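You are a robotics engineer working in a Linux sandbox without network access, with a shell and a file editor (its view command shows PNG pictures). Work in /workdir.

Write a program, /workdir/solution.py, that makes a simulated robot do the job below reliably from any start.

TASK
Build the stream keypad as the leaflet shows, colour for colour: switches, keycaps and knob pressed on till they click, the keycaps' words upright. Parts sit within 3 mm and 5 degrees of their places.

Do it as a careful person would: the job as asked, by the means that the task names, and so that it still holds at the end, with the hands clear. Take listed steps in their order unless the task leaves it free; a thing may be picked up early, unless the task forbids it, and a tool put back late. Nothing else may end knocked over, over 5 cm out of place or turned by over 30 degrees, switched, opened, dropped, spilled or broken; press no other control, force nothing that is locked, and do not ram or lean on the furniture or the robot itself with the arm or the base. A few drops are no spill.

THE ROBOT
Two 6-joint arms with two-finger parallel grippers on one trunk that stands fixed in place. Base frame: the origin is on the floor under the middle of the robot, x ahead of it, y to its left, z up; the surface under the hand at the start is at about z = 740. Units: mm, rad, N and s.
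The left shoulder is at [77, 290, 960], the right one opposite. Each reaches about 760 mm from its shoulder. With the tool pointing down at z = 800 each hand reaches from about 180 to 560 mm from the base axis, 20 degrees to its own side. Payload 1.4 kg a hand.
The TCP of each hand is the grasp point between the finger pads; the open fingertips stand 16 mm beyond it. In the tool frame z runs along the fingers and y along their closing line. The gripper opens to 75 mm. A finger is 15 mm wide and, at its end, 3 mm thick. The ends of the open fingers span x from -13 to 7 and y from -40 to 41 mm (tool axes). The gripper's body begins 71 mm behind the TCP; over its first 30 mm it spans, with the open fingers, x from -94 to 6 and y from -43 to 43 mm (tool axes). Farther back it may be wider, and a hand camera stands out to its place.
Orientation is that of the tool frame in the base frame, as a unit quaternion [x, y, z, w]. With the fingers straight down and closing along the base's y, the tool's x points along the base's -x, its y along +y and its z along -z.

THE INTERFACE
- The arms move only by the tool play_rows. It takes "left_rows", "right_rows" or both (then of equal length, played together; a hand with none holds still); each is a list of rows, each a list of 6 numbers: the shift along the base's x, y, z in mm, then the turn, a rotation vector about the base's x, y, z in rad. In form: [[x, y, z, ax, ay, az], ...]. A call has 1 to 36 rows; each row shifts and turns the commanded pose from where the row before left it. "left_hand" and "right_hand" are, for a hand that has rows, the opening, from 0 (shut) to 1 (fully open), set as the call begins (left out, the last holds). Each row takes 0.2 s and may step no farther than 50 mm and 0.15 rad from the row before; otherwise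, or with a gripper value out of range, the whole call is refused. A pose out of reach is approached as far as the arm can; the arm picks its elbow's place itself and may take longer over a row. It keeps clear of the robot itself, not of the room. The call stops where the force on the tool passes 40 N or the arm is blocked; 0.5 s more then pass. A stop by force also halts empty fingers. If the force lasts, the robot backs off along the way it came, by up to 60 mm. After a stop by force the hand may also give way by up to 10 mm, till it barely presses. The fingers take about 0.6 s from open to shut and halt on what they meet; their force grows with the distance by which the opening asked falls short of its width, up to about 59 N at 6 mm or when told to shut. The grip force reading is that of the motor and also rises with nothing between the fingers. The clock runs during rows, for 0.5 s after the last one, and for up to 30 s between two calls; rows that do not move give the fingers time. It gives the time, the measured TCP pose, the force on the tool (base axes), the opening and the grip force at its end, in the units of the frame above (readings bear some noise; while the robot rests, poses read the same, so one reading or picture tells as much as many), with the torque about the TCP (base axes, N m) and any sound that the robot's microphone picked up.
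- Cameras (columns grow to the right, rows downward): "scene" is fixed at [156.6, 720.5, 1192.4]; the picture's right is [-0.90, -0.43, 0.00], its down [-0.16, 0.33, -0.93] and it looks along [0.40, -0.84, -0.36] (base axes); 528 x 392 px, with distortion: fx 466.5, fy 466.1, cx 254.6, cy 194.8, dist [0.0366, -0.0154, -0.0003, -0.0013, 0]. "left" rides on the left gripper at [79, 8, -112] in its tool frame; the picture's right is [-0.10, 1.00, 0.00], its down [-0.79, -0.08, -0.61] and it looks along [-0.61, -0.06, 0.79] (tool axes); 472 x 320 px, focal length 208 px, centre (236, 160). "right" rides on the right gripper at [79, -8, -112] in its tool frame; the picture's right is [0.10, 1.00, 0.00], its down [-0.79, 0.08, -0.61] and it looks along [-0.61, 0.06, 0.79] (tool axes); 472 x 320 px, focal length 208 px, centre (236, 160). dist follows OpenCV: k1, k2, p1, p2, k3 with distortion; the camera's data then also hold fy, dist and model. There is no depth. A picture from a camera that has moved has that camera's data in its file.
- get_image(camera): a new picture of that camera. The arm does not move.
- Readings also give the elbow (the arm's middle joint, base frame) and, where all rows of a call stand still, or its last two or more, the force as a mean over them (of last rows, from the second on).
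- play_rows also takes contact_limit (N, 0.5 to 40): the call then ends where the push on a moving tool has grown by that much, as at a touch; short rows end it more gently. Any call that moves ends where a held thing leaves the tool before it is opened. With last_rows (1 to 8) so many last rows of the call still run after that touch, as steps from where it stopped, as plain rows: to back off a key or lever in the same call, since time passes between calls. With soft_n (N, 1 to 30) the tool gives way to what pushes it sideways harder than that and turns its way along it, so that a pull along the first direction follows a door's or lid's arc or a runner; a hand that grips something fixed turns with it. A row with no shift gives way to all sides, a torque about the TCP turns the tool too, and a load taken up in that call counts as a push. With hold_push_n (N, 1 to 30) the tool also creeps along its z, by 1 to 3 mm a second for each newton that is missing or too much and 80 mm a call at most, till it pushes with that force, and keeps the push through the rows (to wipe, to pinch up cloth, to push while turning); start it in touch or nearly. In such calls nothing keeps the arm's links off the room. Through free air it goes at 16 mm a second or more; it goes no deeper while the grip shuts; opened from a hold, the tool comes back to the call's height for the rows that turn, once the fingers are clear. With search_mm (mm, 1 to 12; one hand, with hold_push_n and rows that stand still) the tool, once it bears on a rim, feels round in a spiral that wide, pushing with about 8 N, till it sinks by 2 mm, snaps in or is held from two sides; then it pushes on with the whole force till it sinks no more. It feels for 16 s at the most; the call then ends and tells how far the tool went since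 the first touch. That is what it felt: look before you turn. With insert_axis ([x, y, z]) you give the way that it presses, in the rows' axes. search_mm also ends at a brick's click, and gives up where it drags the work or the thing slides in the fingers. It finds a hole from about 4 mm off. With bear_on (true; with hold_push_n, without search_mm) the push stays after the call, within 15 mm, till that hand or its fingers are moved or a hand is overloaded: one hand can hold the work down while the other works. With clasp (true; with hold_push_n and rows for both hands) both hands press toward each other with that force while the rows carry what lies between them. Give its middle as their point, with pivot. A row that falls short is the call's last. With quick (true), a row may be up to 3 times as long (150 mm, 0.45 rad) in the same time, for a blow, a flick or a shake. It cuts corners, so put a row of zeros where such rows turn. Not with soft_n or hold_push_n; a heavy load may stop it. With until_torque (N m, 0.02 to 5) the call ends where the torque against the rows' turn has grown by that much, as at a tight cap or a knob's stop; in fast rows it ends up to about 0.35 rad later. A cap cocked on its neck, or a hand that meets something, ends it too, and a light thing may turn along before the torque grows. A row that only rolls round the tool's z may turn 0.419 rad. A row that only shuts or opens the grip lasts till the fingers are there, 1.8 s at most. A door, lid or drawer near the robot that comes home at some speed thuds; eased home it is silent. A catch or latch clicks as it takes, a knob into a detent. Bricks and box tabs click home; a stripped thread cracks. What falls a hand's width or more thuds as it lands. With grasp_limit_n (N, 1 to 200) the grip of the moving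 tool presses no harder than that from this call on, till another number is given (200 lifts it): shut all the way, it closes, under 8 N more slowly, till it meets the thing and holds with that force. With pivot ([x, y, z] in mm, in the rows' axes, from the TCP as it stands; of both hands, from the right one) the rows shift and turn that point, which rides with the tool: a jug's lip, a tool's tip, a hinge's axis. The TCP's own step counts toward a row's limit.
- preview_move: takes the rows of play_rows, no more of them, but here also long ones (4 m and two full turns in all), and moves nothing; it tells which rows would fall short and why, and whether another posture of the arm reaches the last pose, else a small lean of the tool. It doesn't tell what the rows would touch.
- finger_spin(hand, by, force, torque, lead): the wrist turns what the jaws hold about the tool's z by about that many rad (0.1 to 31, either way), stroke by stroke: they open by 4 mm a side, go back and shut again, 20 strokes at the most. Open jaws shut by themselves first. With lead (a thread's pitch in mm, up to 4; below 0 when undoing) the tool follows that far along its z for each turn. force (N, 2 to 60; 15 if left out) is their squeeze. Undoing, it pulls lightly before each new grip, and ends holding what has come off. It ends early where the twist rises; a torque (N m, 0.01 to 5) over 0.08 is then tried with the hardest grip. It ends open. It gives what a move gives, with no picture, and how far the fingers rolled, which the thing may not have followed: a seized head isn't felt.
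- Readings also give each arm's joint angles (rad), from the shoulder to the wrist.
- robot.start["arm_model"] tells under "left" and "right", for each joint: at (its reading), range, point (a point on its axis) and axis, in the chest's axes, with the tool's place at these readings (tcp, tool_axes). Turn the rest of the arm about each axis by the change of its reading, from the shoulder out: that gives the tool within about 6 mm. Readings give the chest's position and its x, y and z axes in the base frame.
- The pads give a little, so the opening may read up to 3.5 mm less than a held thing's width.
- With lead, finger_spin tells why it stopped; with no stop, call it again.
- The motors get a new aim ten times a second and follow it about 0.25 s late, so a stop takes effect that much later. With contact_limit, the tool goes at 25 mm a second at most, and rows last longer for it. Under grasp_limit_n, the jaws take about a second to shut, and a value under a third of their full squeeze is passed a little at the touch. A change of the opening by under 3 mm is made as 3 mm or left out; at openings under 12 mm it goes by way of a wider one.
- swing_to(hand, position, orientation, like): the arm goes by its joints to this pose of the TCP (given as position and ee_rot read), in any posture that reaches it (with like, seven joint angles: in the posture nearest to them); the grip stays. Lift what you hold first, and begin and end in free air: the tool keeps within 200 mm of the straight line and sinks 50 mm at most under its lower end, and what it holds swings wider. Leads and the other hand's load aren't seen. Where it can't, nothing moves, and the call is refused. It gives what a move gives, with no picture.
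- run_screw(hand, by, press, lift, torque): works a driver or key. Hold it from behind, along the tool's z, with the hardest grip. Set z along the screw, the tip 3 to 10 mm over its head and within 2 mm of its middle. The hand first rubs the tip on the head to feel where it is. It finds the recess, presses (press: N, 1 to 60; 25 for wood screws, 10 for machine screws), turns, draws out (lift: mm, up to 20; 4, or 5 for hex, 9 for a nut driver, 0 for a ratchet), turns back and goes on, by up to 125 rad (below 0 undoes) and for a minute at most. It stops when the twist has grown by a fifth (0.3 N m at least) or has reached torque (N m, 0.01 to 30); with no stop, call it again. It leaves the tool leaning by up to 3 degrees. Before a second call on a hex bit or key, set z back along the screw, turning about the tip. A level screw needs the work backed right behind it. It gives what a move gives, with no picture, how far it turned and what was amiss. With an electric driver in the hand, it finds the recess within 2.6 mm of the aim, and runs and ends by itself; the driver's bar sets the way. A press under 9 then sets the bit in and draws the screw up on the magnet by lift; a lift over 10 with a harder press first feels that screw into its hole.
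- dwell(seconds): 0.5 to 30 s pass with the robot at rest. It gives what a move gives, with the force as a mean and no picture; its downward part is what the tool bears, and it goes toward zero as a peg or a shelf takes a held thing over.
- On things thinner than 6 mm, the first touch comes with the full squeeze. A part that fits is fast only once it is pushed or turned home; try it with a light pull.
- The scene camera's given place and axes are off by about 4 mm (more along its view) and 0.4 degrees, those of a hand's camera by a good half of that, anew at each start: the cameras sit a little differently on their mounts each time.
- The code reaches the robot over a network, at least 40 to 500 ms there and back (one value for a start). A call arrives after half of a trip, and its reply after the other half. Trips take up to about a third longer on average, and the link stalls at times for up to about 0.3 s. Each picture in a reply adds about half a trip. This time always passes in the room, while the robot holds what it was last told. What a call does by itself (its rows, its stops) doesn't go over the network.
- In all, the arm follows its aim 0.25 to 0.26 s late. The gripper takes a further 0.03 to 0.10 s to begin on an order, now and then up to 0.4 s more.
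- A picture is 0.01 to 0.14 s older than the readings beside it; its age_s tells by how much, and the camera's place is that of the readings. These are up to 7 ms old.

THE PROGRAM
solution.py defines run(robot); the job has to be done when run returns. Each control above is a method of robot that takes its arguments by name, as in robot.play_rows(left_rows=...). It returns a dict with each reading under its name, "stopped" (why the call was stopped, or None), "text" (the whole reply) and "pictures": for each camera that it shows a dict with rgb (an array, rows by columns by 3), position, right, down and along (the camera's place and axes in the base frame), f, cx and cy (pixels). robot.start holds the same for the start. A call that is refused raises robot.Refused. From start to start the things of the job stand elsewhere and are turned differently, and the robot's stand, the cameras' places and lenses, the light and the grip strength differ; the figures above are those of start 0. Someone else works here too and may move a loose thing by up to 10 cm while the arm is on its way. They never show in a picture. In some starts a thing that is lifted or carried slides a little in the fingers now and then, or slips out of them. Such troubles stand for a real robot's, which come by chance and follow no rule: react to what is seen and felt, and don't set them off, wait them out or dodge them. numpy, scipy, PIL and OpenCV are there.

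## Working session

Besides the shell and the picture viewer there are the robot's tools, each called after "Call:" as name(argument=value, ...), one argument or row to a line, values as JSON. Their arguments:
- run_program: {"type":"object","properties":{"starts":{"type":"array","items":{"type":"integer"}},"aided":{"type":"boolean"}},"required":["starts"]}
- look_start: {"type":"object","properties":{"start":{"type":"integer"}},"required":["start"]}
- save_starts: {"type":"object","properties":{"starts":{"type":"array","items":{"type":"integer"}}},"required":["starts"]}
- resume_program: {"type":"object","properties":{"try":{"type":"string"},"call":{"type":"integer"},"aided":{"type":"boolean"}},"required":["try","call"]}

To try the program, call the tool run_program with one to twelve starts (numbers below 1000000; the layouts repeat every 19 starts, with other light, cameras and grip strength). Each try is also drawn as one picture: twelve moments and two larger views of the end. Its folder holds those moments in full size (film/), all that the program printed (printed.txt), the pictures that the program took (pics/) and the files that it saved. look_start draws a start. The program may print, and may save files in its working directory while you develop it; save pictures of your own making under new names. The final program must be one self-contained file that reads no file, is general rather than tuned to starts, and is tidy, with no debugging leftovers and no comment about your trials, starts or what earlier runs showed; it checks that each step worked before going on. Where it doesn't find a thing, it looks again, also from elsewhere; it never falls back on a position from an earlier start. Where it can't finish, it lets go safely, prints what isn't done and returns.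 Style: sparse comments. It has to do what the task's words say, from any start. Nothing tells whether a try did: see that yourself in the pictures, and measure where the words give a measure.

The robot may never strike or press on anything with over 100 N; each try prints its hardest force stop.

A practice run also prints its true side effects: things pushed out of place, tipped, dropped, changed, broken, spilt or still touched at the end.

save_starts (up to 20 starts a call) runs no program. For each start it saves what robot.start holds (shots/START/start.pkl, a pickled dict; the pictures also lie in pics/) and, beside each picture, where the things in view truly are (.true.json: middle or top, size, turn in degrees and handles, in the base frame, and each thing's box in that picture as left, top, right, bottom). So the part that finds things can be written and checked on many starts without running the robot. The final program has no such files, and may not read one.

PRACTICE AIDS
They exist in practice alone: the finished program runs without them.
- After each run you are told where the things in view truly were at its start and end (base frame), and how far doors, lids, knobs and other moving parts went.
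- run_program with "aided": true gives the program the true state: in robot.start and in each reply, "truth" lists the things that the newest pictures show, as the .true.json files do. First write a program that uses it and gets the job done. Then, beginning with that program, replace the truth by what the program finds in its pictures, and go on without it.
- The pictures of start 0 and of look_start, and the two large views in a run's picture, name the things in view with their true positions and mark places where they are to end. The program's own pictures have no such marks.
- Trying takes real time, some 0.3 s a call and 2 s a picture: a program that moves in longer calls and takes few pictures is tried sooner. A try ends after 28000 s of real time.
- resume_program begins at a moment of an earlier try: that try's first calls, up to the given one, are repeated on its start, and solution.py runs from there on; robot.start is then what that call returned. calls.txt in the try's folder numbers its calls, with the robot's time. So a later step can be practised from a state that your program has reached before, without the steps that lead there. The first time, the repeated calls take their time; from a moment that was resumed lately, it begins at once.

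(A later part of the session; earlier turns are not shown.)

View /workdir/v/m0.png

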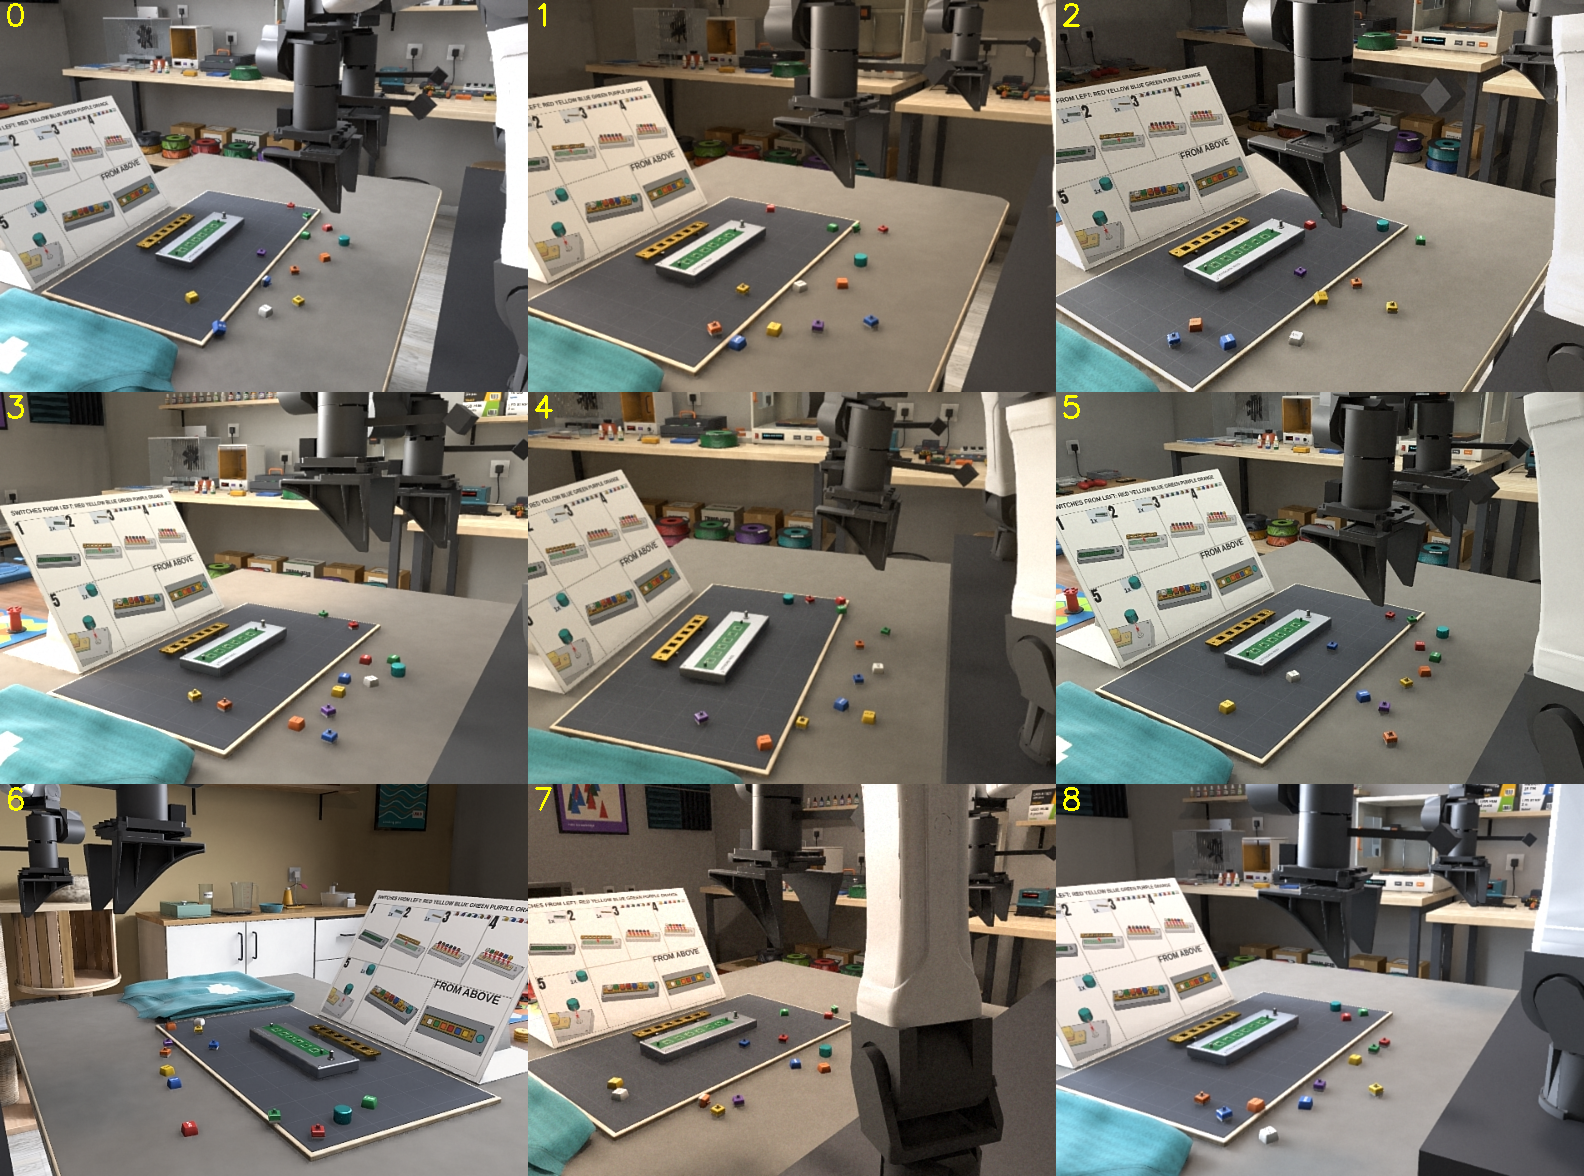

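View /workdir/v/m1.png

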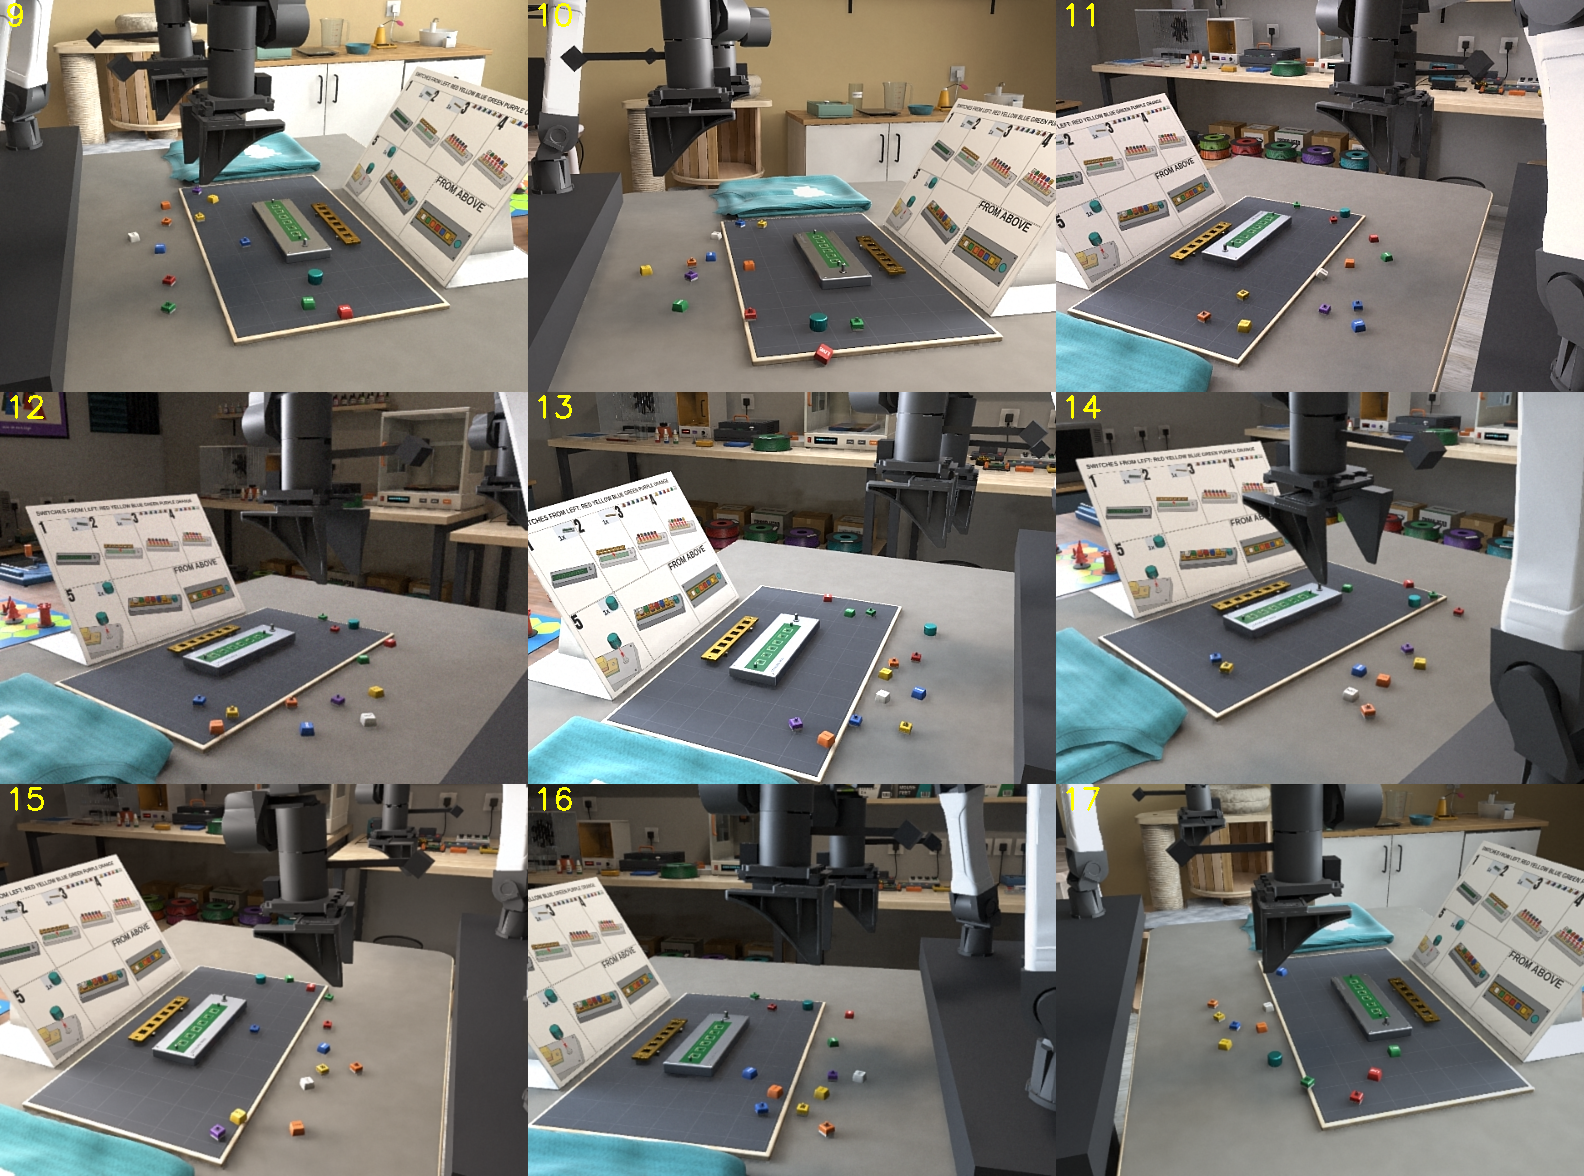

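```bash
cd /workdir; mkdir -p src; cat > src/kin.py <<'E'
import numpy as np
import cv2
from scipy.spatial.transform import Rotation


def rot(v):
    return cv2.Rodrigues(np.asarray(v, float))[0]


def rotvec(R):
    return Rotation.from_matrix(R).as_rotvec()


def tool_axes(yaw, lean=0.0):
    """Fingers down, camera toward the robot; then leaning away from the camera and turned about z."""
    return rot([0, 0, yaw]) @ rot([0, -lean, 0]) @ np.diag([-1.0, 1.0, -1.0])


class Kinematics:
    def __init__(self, model, chest):
        use = [i for i, r in enumerate(model["range"]) if r[1] > r[0]]
        self.use = use
        self.at = np.array(model["at"])[use]
        self.lo, self.hi = np.array(model["range"])[use].T
        self.point = np.array(model["point"])[use] + chest
        self.axis = np.array(model["axis"])[use]
        self.axis /= np.linalg.norm(self.axis, axis=1)[:, None]
        self.tcp = np.array(model["tcp"]) + chest
        u, _, vt = np.linalg.svd(np.array(model["tool_axes"]).T)
        self.axes = u @ vt

    def forward(self, q):
        R, t = np.eye(3), np.zeros(3)
        points, axes = [], []
        for p, a, d in zip(self.point, self.axis, q - self.at):
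            points.append(R @ p + t)
            axes.append(R @ a)
            S = rot(a * d)
            t = t + R @ (p - S @ p)
            R = R @ S
        tcp = R @ self.tcp + t
        axes = np.array(axes)
        J = np.vstack([np.cross(axes, tcp - np.array(points)).T, axes.T])
        return tcp, R @ self.axes, J

    def inverse(self, p, R, q=None):
        q = self.at.copy() if q is None else np.array(q, float)
        w = np.array([1, 1, 1, 200, 200, 200.0])
        for _ in range(60):
            p0, R0, J = self.forward(q)
            e = np.r_[p - p0, rotvec(R @ R0.T)] * w
            if np.linalg.norm(e) < 0.05:
                break
            J = J * w[:, None]
            dq = np.linalg.solve(J.T @ J + 20 * np.eye(6), J.T @ e)
            dq *= min(1, 0.4 / np.abs(dq).max())
            q = np.clip(q + dq, self.lo, self.hi)
        return q, np.linalg.norm(e)
E
cat > t_reach.py <<'E'
import sys,pickle; sys.path.insert(0,'src')
from kin import *
np.set_printoptions(precision=2,suppress=True,linewidth=150)
d=pickle.load(open('shots/0/start.pkl','rb'))
K={h:Kinematics(d['arm_model'][h],np.array(d['chest position'])) for h in ['left','right']}
k=K['right']
print(k.forward(k.at)[:2])
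print(np.linalg.norm(k.point[2]-k.point[1]),np.linalg.norm(k.point[3]-k.point[2]))
for yaw in [0,30,90,-90,120]:
  print('yaw',yaw)
  for y in [-300,-200,-100,0,60]:
    row=[]
    for lean in [0,10,20,30,40,50]:
        best=0
        for x in range(250,760,10):
            q,e=k.inverse(np.array([x,y,785.]),tool_axes(np.radians(yaw),np.radians(lean)))
            if e<0.5 and q[2]>0.3: best=x
        row.append(best)
    print(y,row)
q,e=k.inverse(np.array([560,-300,785.]),tool_axes(0,0));print(q,e)
E
python3 t_reach.py
```

```text
(array([ 308.3, -124.5,  969.8]), array([[-1.  , -0.01,  0.  ],
       [-0.01,  1.  , -0.  ],
       [-0.  , -0.  , -1.  ]]))
263.98928008538525 252.252016840302
yaw 0
-300 [540, 580, 630, 670, 710, 750]
-200 [530, 580, 620, 660, 700, 740]
-100 [500, 550, 590, 630, 670, 710]
0 [450, 490, 540, 580, 620, 660]
60 [400, 440, 490, 530, 580, 620]
yaw 30
-300 [550, 580, 620, 660, 690, 730]
-200 [530, 580, 620, 660, 690, 730]
-100 [500, 550, 590, 630, 680, 710]
0 [440, 490, 540, 590, 640, 680]
60 [390, 440, 500, 550, 600, 650]
yaw 90
-300 [580, 590, 590, 580, 570, 560]
-200 [570, 580, 580, 590, 590, 590]
-100 [530, 550, 560, 580, 590, 600]
0 [460, 490, 520, 540, 560, 580]
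60 [400, 440, 480, 510, 540, 560]
yaw -90
-300 [580, 590, 580, 580, 570, 560]
-200 [580, 580, 570, 550, 530, 0]
-100 [560, 550, 530, 0, 0, 0]
0 [0, 0, 0, 0, 0, 0]
60 [0, 0, 0, 0, 0, 0]
yaw 120
-300 [610, 380, 0, 0, 0, 0]
-200 [590, 580, 560, 540, 290, 0]
-100 [550, 550, 540, 530, 520, 490]
0 [490, 490, 500, 500, 490, 490]
60 [430, 450, 460, 460, 470, 470]
[-0.    1.35  0.43  1.35  1.57 -0.  ] 10.457734294455605
```

```bash
cd /workdir; cat > src/dev.py <<'E'
import pickle, time
np.set_printoptions(precision=2, suppress=True, linewidth=160)
CAM = {"left": np.array([79, 8, -112.0]), "right": np.array([79, -8, -112.0])}

class Dev:
    def __init__(s, robot):
        s.r = robot; s.last = robot.start; s.log = []
        s.cmd = {h: s.pose(h) for h in ("left", "right")}
        s.shots = []
    def pose(s, h):
        return np.array(s.last[h + "_position"], float), Rotation.from_quat(s.last[h + "_ee_rot"]).as_matrix()
    def note(s, res):
        s.last = {**s.last, **res}
        s.log.append({k: v for k, v in res.items() if k != "pictures"})
        return res
    def go(s, h, p, R=None, step=40, say=True, still=0, **kw):
        p0, R0 = s.cmd[h]
        R = R0 if R is None else R
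        p = np.array(p, float)
        d, w = p - p0, rotvec(R @ R0.T)
        n = int(max(1, np.ceil(np.linalg.norm(d) / step), np.ceil(np.linalg.norm(w) / 0.14)))
        rows = [[float(x) for x in np.r_[d, w] / n]] * n + [[0.0] * 6] * still
        res = s.note(s.r.play_rows(**{h + "_rows": rows}, **kw))
        s.cmd[h] = (p, R)
        pm, Rm = s.pose(h)
        if say: print(h, "t", res["time"], "to", p, "err", pm - p, np.degrees(rotvec(Rm @ R.T)), "F", res[h + "_force"], "w", res[h + "_gripper_width"], res["stopped"], list(res.get("pictures", {})))
        return res
    def shot(s, cam, tag=""):
        res = s.note(s.r.get_image(camera=cam))
        pic = res["pictures"][cam]
        s.shots.append(dict(cam=cam, tag=tag, pic=pic, read={k: v for k, v in s.last.items() if k != "pictures"}))
        return pic
    def save(s):
        pickle.dump(dict(shots=s.shots, log=s.log), open("shots.pkl", "wb"))
def truth(res, name):
    t = res["truth"]
    t = t["things"] if isinstance(t, dict) else t
    return [x for x in t if x["name"] == name]
E
cat > e1.py <<'E'
def run(robot):
    D = Dev(robot)
    print(robot.start["truth"])
    print([a for a in dir(robot) if not a.startswith("_")])
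    rad = np.radians
    res = D.go("left", [300, 300, 950])
    print(res["text"]); print(res.keys())
    D.go("right", [450, -100, 950], tool_axes(0, rad(30)))
    D.shot("right", "leaflet")
    print(D.last["text"])
    D.go("right", [600, -100, 950], tool_axes(0, rad(45)))
    D.shot("right", "leaflet")
    D.go("right", [630, -80, 900], tool_axes(0, rad(45)))
    D.shot("right", "leaflet")
    D.go("right", [590, -60, 830], tool_axes(0, rad(30)))
    D.shot("right", "case")
    D.shot("scene")
    D.go("right", [650, -100, 810], tool_axes(0, rad(40)))
    D.shot("right", "case")
    D.go("right", [500, -60, 850], tool_axes(0, rad(10)))
    D.shot("right", "case")
    D.go("right", [418, 1, 820], tool_axes(0, 0))
    D.shot("right", "sw")
    D.go("right", [418, 1, 780], tool_axes(0, 0))
    D.shot("right", "sw")
    D.go("right", [383, -72, 785], tool_axes(0, 0))
    D.shot("right", "cap")
    D.go("right", [430, -72, 785], tool_axes(0, rad(30)))
    D.shot("right", "cap")
    D.go("right", [410, -153, 785], tool_axes(0, rad(30)), right_hand=0.0)
    D.shot("right", "knob")
    D.shot("scene")
    D.save()
E
cat src/kin.py src/dev.py e1.py > solution.py
```

```text
(no output)
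```

Call:
run_program(
  starts=[0],
  aided=true,
)

```text
start 0: the program ran to its end; ended at 19 s after 25 calls; force stops 0; side effects: none; picture: runs/003_start0/film.png
truly, at the start (base frame, mm): keypad case middle [627.0, -20.0, 766.0], turned -90.0 degrees; switch plate middle [717.0, -20.0, 759.0], turned -90.0 degrees; keypad switch middle [530.0, -266.0, 757.0], turned -91.0 degrees; stream keycap middle [416.0, 138.0, 745.0], turned 162.0 degrees; keypad switch middle [377.0, 92.0, 748.0], turned 156.0 degrees; stream keycap middle [450.0, -149.0, 745.0], turned -4.0 degrees; keypad switch middle [447.0, 61.0, 747.0], turned 177.0 degrees; stream keycap middle [383.0, -72.0, 745.0], turned 47.0 degrees; keypad switch middle [475.0, -227.0, 757.0], turned 63.0 degrees; stream keycap middle [419.0, -207.0, 745.0], turned -124.0 degrees; keypad switch middle [494.0, -17.0, 757.0], turned -85.0 degrees; stream keycap middle [457.0, 214.0, 752.0], turned 47.0 degrees; keypad switch middle [418.0, 1.0, 748.0], turned -61.0 degrees; stream keycap middle [536.0, 167.0, 754.0], turned -118.0 degrees; volume knob middle [367.0, -153.0, 748.0], turned -178.0 degrees; keypad work board middle [622.0, -20.0, 748.0], turned -90.0 degrees
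truly, at the end (base frame, mm): keypad case middle [627.0, -20.0, 766.0], turned -90.0 degrees; switch plate middle [717.0, -20.0, 759.0], turned -90.0 degrees; keypad switch middle [530.0, -266.0, 757.0], turned -91.0 degrees; stream keycap middle [416.0, 138.0, 745.0], turned 162.0 degrees; keypad switch middle [377.0, 92.0, 748.0], turned 156.0 degrees; stream keycap middle [450.0, -149.0, 745.0], turned -4.0 degrees; keypad switch middle [447.0, 61.0, 747.0], turned 177.0 degrees; stream keycap middle [383.0, -72.0, 745.0], turned 47.0 degrees; keypad switch middle [475.0, -227.0, 757.0], turned 63.0 degrees; stream keycap middle [419.0, -207.0, 745.0], turned -124.0 degrees; keypad switch middle [494.0, -17.0, 757.0], turned -85.0 degrees; stream keycap middle [457.0, 214.0, 752.0], turned 47.0 degrees; keypad switch middle [418.0, 1.0, 748.0], turned -61.0 degrees; stream keycap middle [536.0, 167.0, 754.0], turned -118.0 degrees; volume knob middle [367.0, -153.0, 748.0], turned -178.0 degrees; keypad work board middle [622.0, -20.0, 748.0], turned -90.0 degrees
to [300. 300. 950.] err [-1.1 -1.3 -0.1] [0.58 1.26 1.72] F [3.7, 0.4, 0.3] w 74.9 None []
time: 1.6
left_position: [298.9, 298.7, 949.9]
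left_ee_rot: [-0.01, 1.0, 0.003, -0.01]
left_force: [3.7, 0.4, 0.3]
left_ft_torque: [-0.02, 0.06, 0.02]
left_gripper_width: 74.9
left_gripper_force: 0.1
left_joint angles: [0.005, 0.066, 0.0, 1.88, 1.213, 1.578, 0.024]
left_elbow: [97.0, 300.0, 1223.0]
right_position: [308.5, -124.7, 969.6]
right_ee_rot: [-0.008, 1.0, 0.0, 0.001]
right_force: [0.2, 1.0, 0.4]
right_ft_torque: [-0.02, 0.01, 0.0]
right_gripper_width: 74.9
right_gripper_force: 0.0
right_joint angles: [0.543, 0.265, 0.0, 1.566, 1.311, 1.573, 0.527]
right_elbow: [136.0, -254.0, 1214.9]
left joints allow a turn about the tool's z of: [2.094, -2.094]
chest position: [-0.2, 0.1, 960.2]
chest axes: [[1.0, 0.0, 0.0], [0.0, 1.0, 0.0], [0.0, 0.0, 1.0]]
dict_keys(['stopped', 'text', 'time', 'left_position', 'left_ee_rot', 'left_force', 'left_ft_torque', 'left_gripper_width', 'left_gripper_force', 'left_joint angles', 'left_elbow', 'right_position', 'right_ee_rot', 'right_force', 'right_ft_torque', 'right_gripper_width', 'right_gripper_force', 'right_joint angles', 'right_elbow', "left joints allow a turn about the tool's z of", 'chest position', 'chest axes', 'truth', 'pictures'])
right t 3.1 to [ 450. -100.  950.] err [-11.1   1.1   4.6] [ 0.83  1.51 -0.01] F [-0.7, -0.3, 1.0] w 74.9 None []
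taken
right t 4.7 to [ 600. -100.  950.] err [-9.4  2.8  2.3] [0.62 1.06 0.01] F [-5.1, -1.5, -0.8] w 74.9 None []
right t 6.0 to [630. -80. 900.] err [-8.7 -2.  -5. ] [-0.3   1.82  0.12] F [-6.0, -2.6, -2.7] w 74.9 None []
right t 7.5 to [590. -60. 830.] err [ 3.5 -2.4  5.4] [-0.39 -1.43  0.13] F [-7.0, -3.4, 0.0] w 74.9 None []
right t 9.0 to [ 650. -100.  810.] err [-1.8 -2.9 11.2] [ 0.43  0.38 -1.18] F [0.5, 0.2, 0.3] w 74.9 None []
right t 10.8 to [500. -60. 850.] err [  6.8  -1.5 -11.8] [-0.75 -0.67  0.74] F [3.4, 1.9, -1.2] w 74.9 None []
right t 12.4 to [418.   1. 820.] err [ 4.2  0.2 -3.1] [-0.46 -0.34  0.8 ] F [4.2, 3.4, -0.3] w 74.9 None []
right t 13.5 to [418.   1. 780.] err [ 1.1 -1.4  7.4] [-0.46 -0.23  0.46] F [2.1, 1.6, 0.8] w 74.9 None []
right t 15.0 to [383. -72. 785.] err [-2.  -0.9 -5.5] [-1.6   1.6  -0.92] F [3.8, 2.4, -1.3] w 74.9 None []
right t 16.7 to [430. -72. 785.] err [-10.   -5.2 -13.2] [-0.83  3.87 -0.46] F [3.1, 1.0, -1.5] w 74.9 None []
right t 18.6 to [ 410. -153.  785.] err [-0.6 -1.4 -7.3] [-0.69  1.29 -0.54] F [2.7, 2.7, -1.5] w 0.0 None []
```

```bash
cd /workdir; ls runs/003_start0 runs/003_start0/pics; cat > mont.py <<'E'
import sys,cv2,pickle,numpy as np
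def mont(ims,o,cols=2,s=1.6):
    ims=[cv2.resize(i,None,fx=s,fy=s,interpolation=cv2.INTER_CUBIC) for i in ims]
    H=max(i.shape[0] for i in ims);W=max(i.shape[1] for i in ims)
    rows=(len(ims)+cols-1)//cols
    M=np.zeros((rows*H,cols*W,3),np.uint8)
    for k,i in enumerate(ims): M[k//cols*H:k//cols*H+i.shape[0],k%cols*W:k%cols*W+i.shape[1]]=i
    cv2.imwrite(o,M)
if __name__=='__main__':
    S=pickle.load(open(sys.argv[1]+'/shots.pkl','rb'))['shots']
    idx=[int(x) for x in sys.argv[2].split(',')]
    ims=[S[i]['pic']['rgb'][:,:,::-1] for i in idx]
    if len(sys.argv)>6:
        b=[int(x) for x in sys.argv[6].split(',')]; ims=[i[b[1]:b[3],b[0]:b[2]] for i in ims]
    mont(ims,sys.argv[3],int(sys.argv[4]),float(sys.argv[5]))
E
python3 mont.py runs/003_start0 0,1,2,3 v/a.png 2 1.7;python3 mont.py runs/003_start0 5,6,7,8,9,10 v/b.png 2 1.7
```

```text
runs/003_start0:
calls.txt
film
film.png
pics
printed.txt
shots.pkl
solution.py

runs/003_start0/pics:
000_left.json
000_left.png
000_right.json
000_right.png
000_scene.json
000_scene.png
003_right.json
003_right.png
005_right.json
005_right.png
008_right.json
008_right.png
010_right.json
010_right.png
011_scene.json
011_scene.png
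013_right.json
013_right.png
015_right.json
015_right.png
017_right.json
017_right.png
020_right.json
020_right.png
022_right.json
022_right.png
024_right.json
024_right.png
027_right.json
027_right.png
028_scene.json
028_scene.png
```

View /workdir/v/a.png

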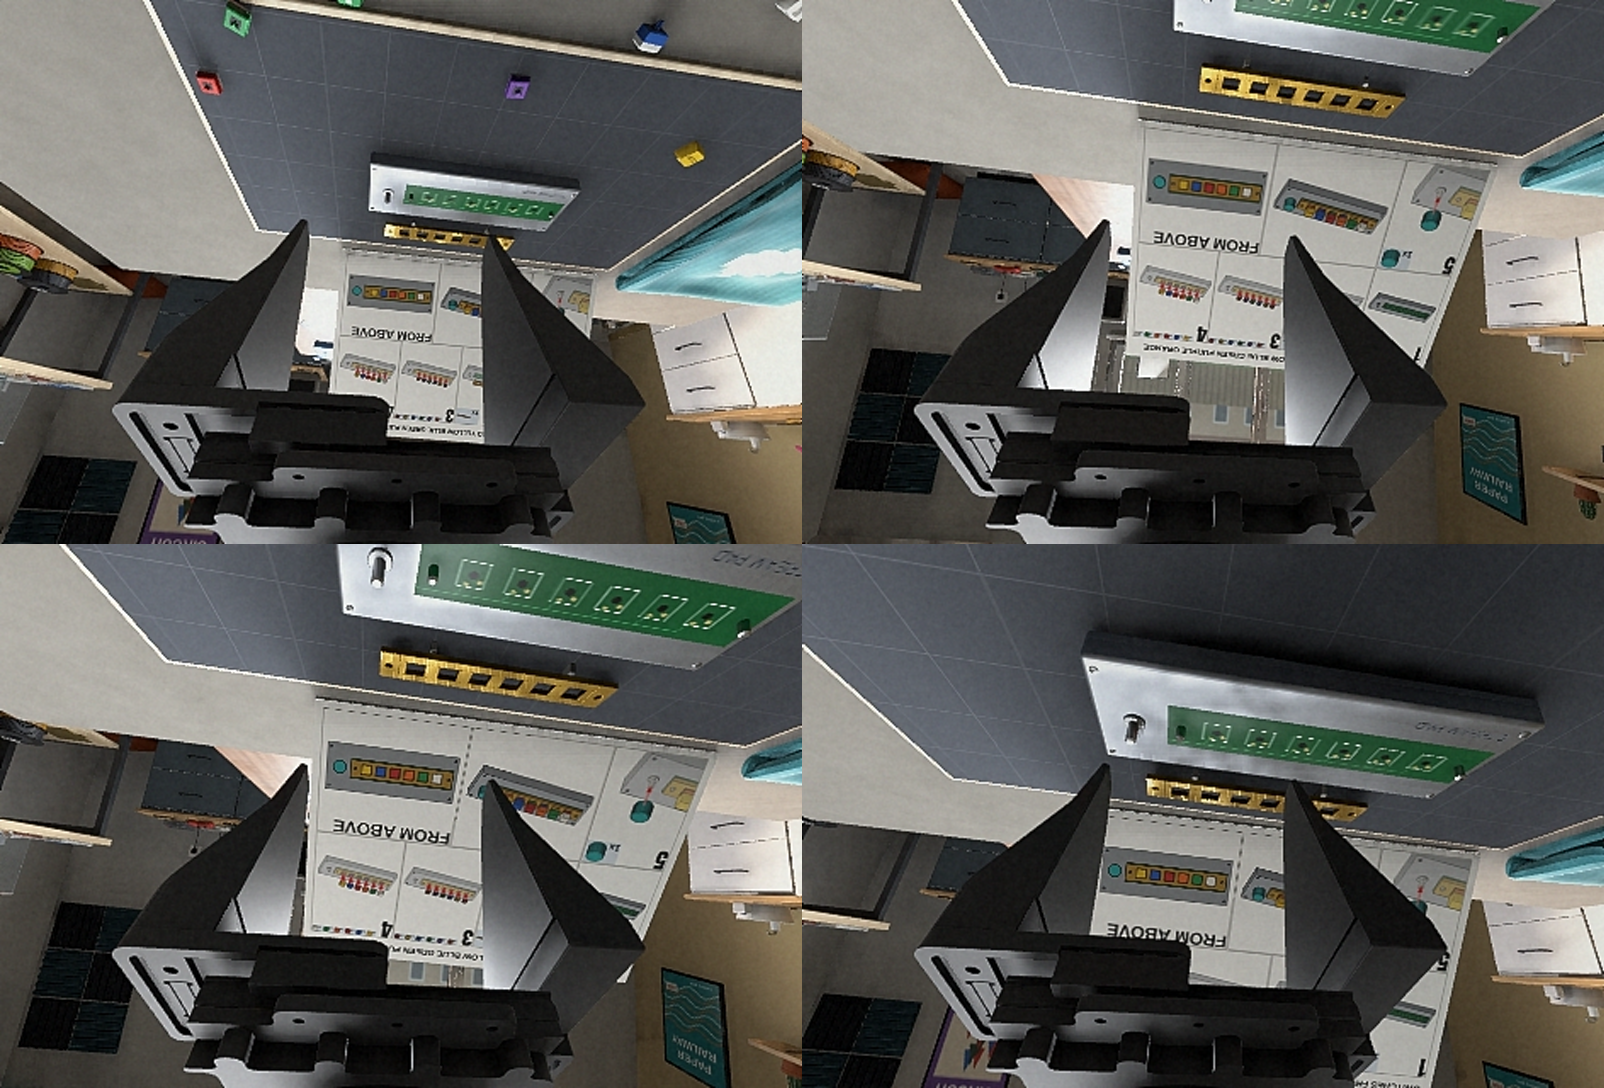

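View /workdir/v/b.png

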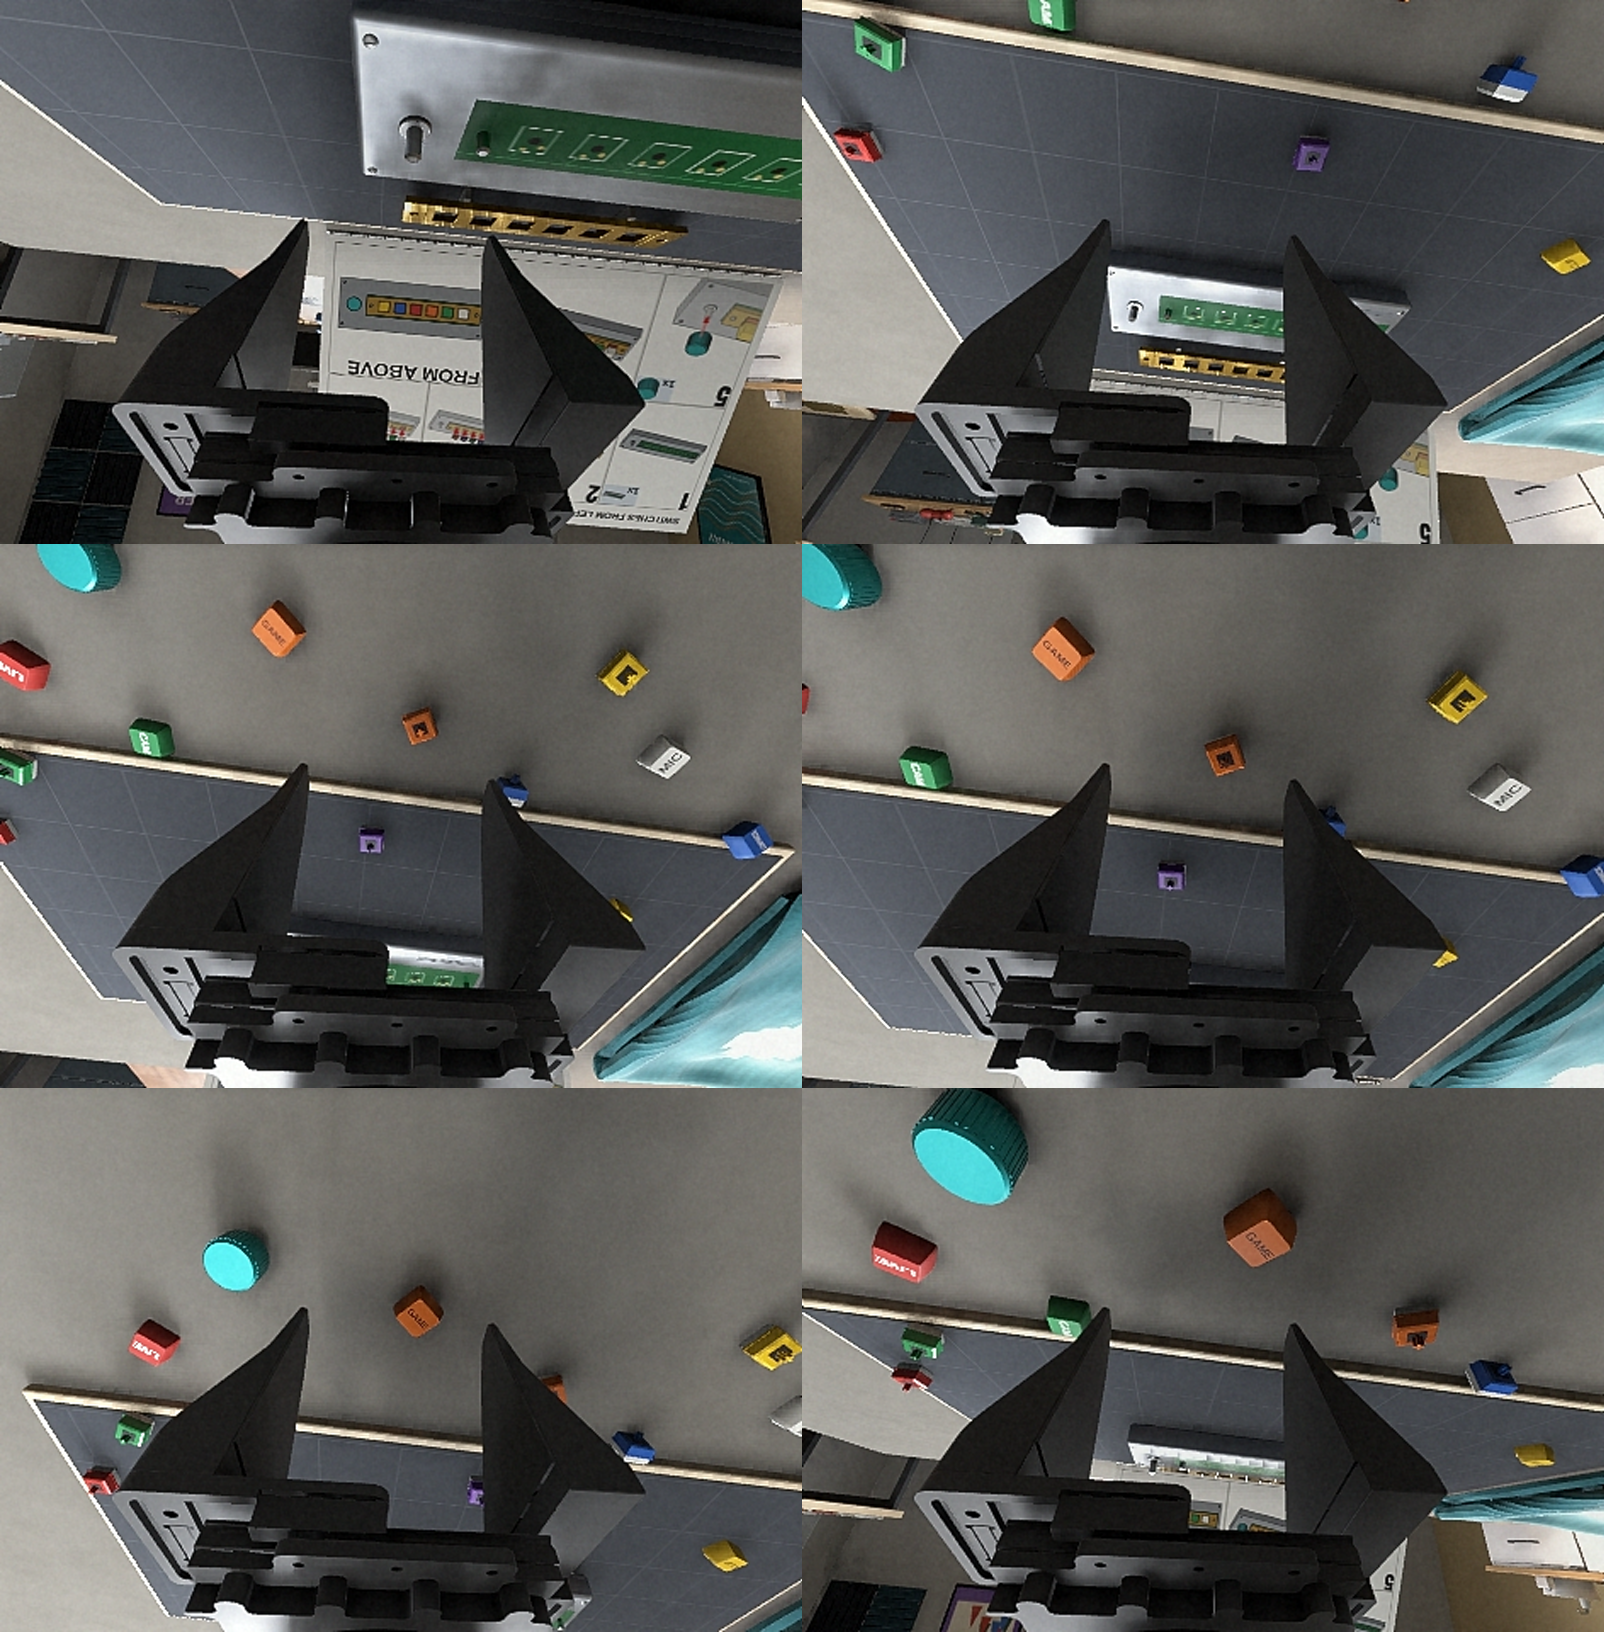

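View /workdir/runs/003_start0/film.png

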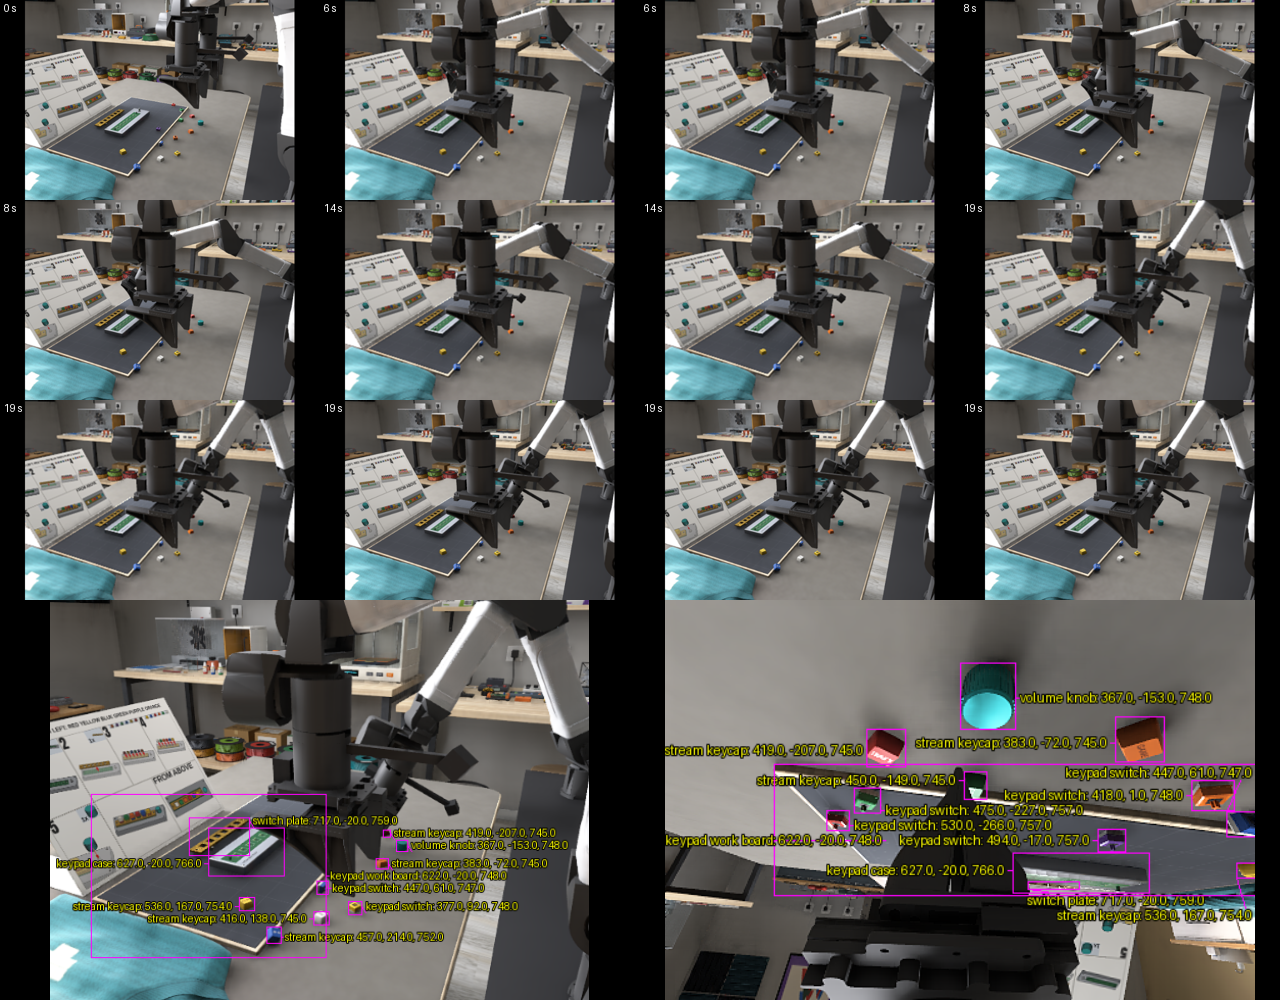

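```bash
cd /workdir; cat > e2.py <<'E'
def run(robot):
    D = Dev(robot)
    rad = np.radians
    K = Kinematics(robot.start["arm_model"]["right"], np.array(robot.start["chest position"]))
    rec = []
    def mv(p, R=None, **kw):
        D.go("right", p, R, say=False, **kw)
        q = np.array(D.last["right_joint angles"])[K.use]
        qc, e = K.inverse(*D.cmd["right"], q)
        pm, Rm = D.pose("right")
        pf, Rf, _ = K.forward(q)
        print(D.cmd["right"][0], "err", pm - D.cmd["right"][0], "dq(mrad)", (1000 * (q - qc)).round(0), "fk", pf - pm, "F", D.last["right_force"])
        rec.append((qc, q))
    R0 = tool_axes(0, 0)
    p = np.array([400, -150, 830.0])
    mv(p, R0)
    D.note(robot.dwell(seconds=3)); mv(p)
    for ax in range(3):
        for s in (3, 3, 3, 3, 3, 3, -3, -3, -3, -3, -3, -3):
            p = p + np.eye(3)[ax] * s
            mv(p)
    print("dither")
    q0, _ = K.inverse(p, R0)
    for rep in range(4):
        q0 = q0 + np.array([1, -1, 1, 1, -1, 1]) * 0.004 * (rep > 0)
        rows = []
        pp, RR = D.cmd["right"]
        n = 16
        for i in range(n + 1):
            a = (1 - i / n) * (-1) ** (i // 2)
            p1, R1, _ = K.forward(q0 + a * np.array([.02, .02, .025, .05, .05, .05]))
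            rows.append([float(x) for x in np.r_[p1 - pp, rotvec(R1 @ RR.T)]])
            pp, RR = p1, R1
        D.note(robot.play_rows(right_rows=rows)); D.cmd["right"] = (pp, RR)
        mv(pp)
    D.save()
E
cat src/kin.py src/dev.py e2.py > solution.py
```

```text
(no output)
```

Call:
run_program(
  starts=[0],
)

```text
start 0: the program crashed; ended at 37 s after 40 calls; force stops 0; side effects: none; picture: runs/004_start0/film.png
truly, at the start (base frame, mm): keypad case middle [627.0, -20.0, 766.0], turned -90.0 degrees; switch plate middle [717.0, -20.0, 759.0], turned -90.0 degrees; keypad switch middle [530.0, -266.0, 757.0], turned -91.0 degrees; stream keycap middle [416.0, 138.0, 745.0], turned 162.0 degrees; keypad switch middle [377.0, 92.0, 748.0], turned 156.0 degrees; stream keycap middle [450.0, -149.0, 745.0], turned -4.0 degrees; keypad switch middle [447.0, 61.0, 747.0], turned 177.0 degrees; stream keycap middle [383.0, -72.0, 745.0], turned 47.0 degrees; keypad switch middle [475.0, -227.0, 757.0], turned 63.0 degrees; stream keycap middle [419.0, -207.0, 745.0], turned -124.0 degrees; keypad switch middle [494.0, -17.0, 757.0], turned -85.0 degrees; stream keycap middle [457.0, 214.0, 752.0], turned 47.0 degrees; keypad switch middle [418.0, 1.0, 748.0], turned -61.0 degrees; stream keycap middle [536.0, 167.0, 754.0], turned -118.0 degrees; volume knob middle [367.0, -153.0, 748.0], turned -178.0 degrees; keypad work board middle [622.0, -20.0, 748.0], turned -90.0 degrees
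truly, at the end (base frame, mm): keypad case middle [627.0, -20.0, 766.0], turned -90.0 degrees; switch plate middle [717.0, -20.0, 759.0], turned -90.0 degrees; keypad switch middle [530.0, -266.0, 757.0], turned -91.0 degrees; stream keycap middle [416.0, 138.0, 745.0], turned 162.0 degrees; keypad switch middle [377.0, 92.0, 748.0], turned 156.0 degrees; stream keycap middle [450.0, -149.0, 745.0], turned -4.0 degrees; keypad switch middle [447.0, 61.0, 747.0], turned 177.0 degrees; stream keycap middle [383.0, -72.0, 745.0], turned 47.0 degrees; keypad switch middle [475.0, -227.0, 757.0], turned 63.0 degrees; stream keycap middle [419.0, -207.0, 745.0], turned -124.0 degrees; keypad switch middle [494.0, -17.0, 757.0], turned -85.0 degrees; stream keycap middle [457.0, 214.0, 752.0], turned 47.0 degrees; keypad switch middle [418.0, 1.0, 748.0], turned -61.0 degrees; stream keycap middle [536.0, 167.0, 754.0], turned -118.0 degrees; volume knob middle [367.0, -153.0, 748.0], turned -178.0 degrees; keypad work board middle [622.0, -20.0, 748.0], turned -90.0 degrees
[2.5, 1.5, -0.8]
[ 400. -144.  830.] err [ 0.3  2.9 -4.5] dq(mrad) [  7.  22. -16.   6.   3.  10.] fk [-0.11  0.1   0.06] F [3.7, 1.5, -0.8]
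[ 400. -147.  830.] err [-2.5  2.  -6.8] dq(mrad) [  8.  24. -10.   9.   3.  10.] fk [-0.21  0.08  0.65] F [3.3, 1.9, -0.9]
[ 400. -150.  830.] err [-2.   2.9 -6.6] dq(mrad) [ 10.  28. -16.  11.   5.  12.] fk [-0.14 -0.16  0.23] F [4.1, 1.5, -1.0]
[ 400. -150.  833.] err [-2.7  2.1 -8.6] dq(mrad) [10. 27. -7.  2.  5. 10.] fk [-0.07  0.29  0.25] F [2.6, 2.3, -0.8]
[ 400. -150.  836.] err [ -2.9   2.  -10.9] dq(mrad) [10. 30. -1. -6.  5. 10.] fk [-0.07  0.32  0.34] F [1.6, 1.7, -2.0]
[ 400. -150.  839.] err [ -3.9   1.5 -10.9] dq(mrad) [ 8. 27.  4. -6.  5. 10.] fk [-0.12 -0.4   0.25] F [1.7, 0.9, -1.9]
[ 400. -150.  842.] err [ -5.9   0.7 -13.4] dq(mrad) [ 8. 32. 10. -7.  5. 10.] fk [-0.12 -0.4   0.18] F [0.4, 0.2, -1.7]
[ 400. -150.  845.] err [ -6.9   0.2 -13.5] dq(mrad) [ 8. 31. 11. -6.  5. 10.] fk [ 0.3  -0.13  0.29] F [0.2, 0.9, -2.0]
[ 400. -150.  848.] err [ -6.2   0.4 -12.9] dq(mrad) [ 8. 28. 12. -6.  5. 10.] fk [-0.24 -0.27  0.52] F [-0.3, 0.4, -2.4]
[ 400. -150.  845.] err [-6.1  0.4 -9.9] dq(mrad) [ 8. 24.  6.  4.  5. 10.] fk [-0.34 -0.27  0.52] F [0.9, 0.4, -0.9]
[ 400. -150.  842.] err [-5.6  0.8 -7.2] dq(mrad) [ 8. 22.  1. 11.  3. 10.] fk [-0.53 -0.18  0.01] F [0.3, 0.9, 0.1]
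[ 400. -150.  839.] err [-3.5  1.7 -4.7] dq(mrad) [ 8. 17. -5. 10.  3. 10.] fk [-0.18 -0.11 -0.01] F [1.5, 1.9, -1.1]
[ 400. -150.  836.] err [-1.9  1.9 -2. ] dq(mrad) [  8.  13. -11.  13.   5.  10.] fk [-0.1   0.01 -0.06] F [1.9, 1.1, -0.3]
[ 400. -150.  833.] err [0.3 2.8 0. ] dq(mrad) [  8.   9. -14.  11.   3.  10.] fk [-0.38  0.23  0.07] F [1.2, 1.2, -0.2]
[ 400. -150.  830.] err [-0.1  2.7  1.1] dq(mrad) [  8.   4. -12.  12.   3.  10.] fk [-0.16  0.26  0.25] F [1.9, 1.0, 0.6]
dither
Traceback (most recent call last):
  File "solution.py", line 130, in run
    D.note(robot.play_rows(right_rows=rows)); D.cmd["right"] = (pp, RR)
           ~~~~~~~~~~~~~~~^^^^^^^^^^^^^^^^^
Refused: row 3 steps farther than a row can; nothing moved
```

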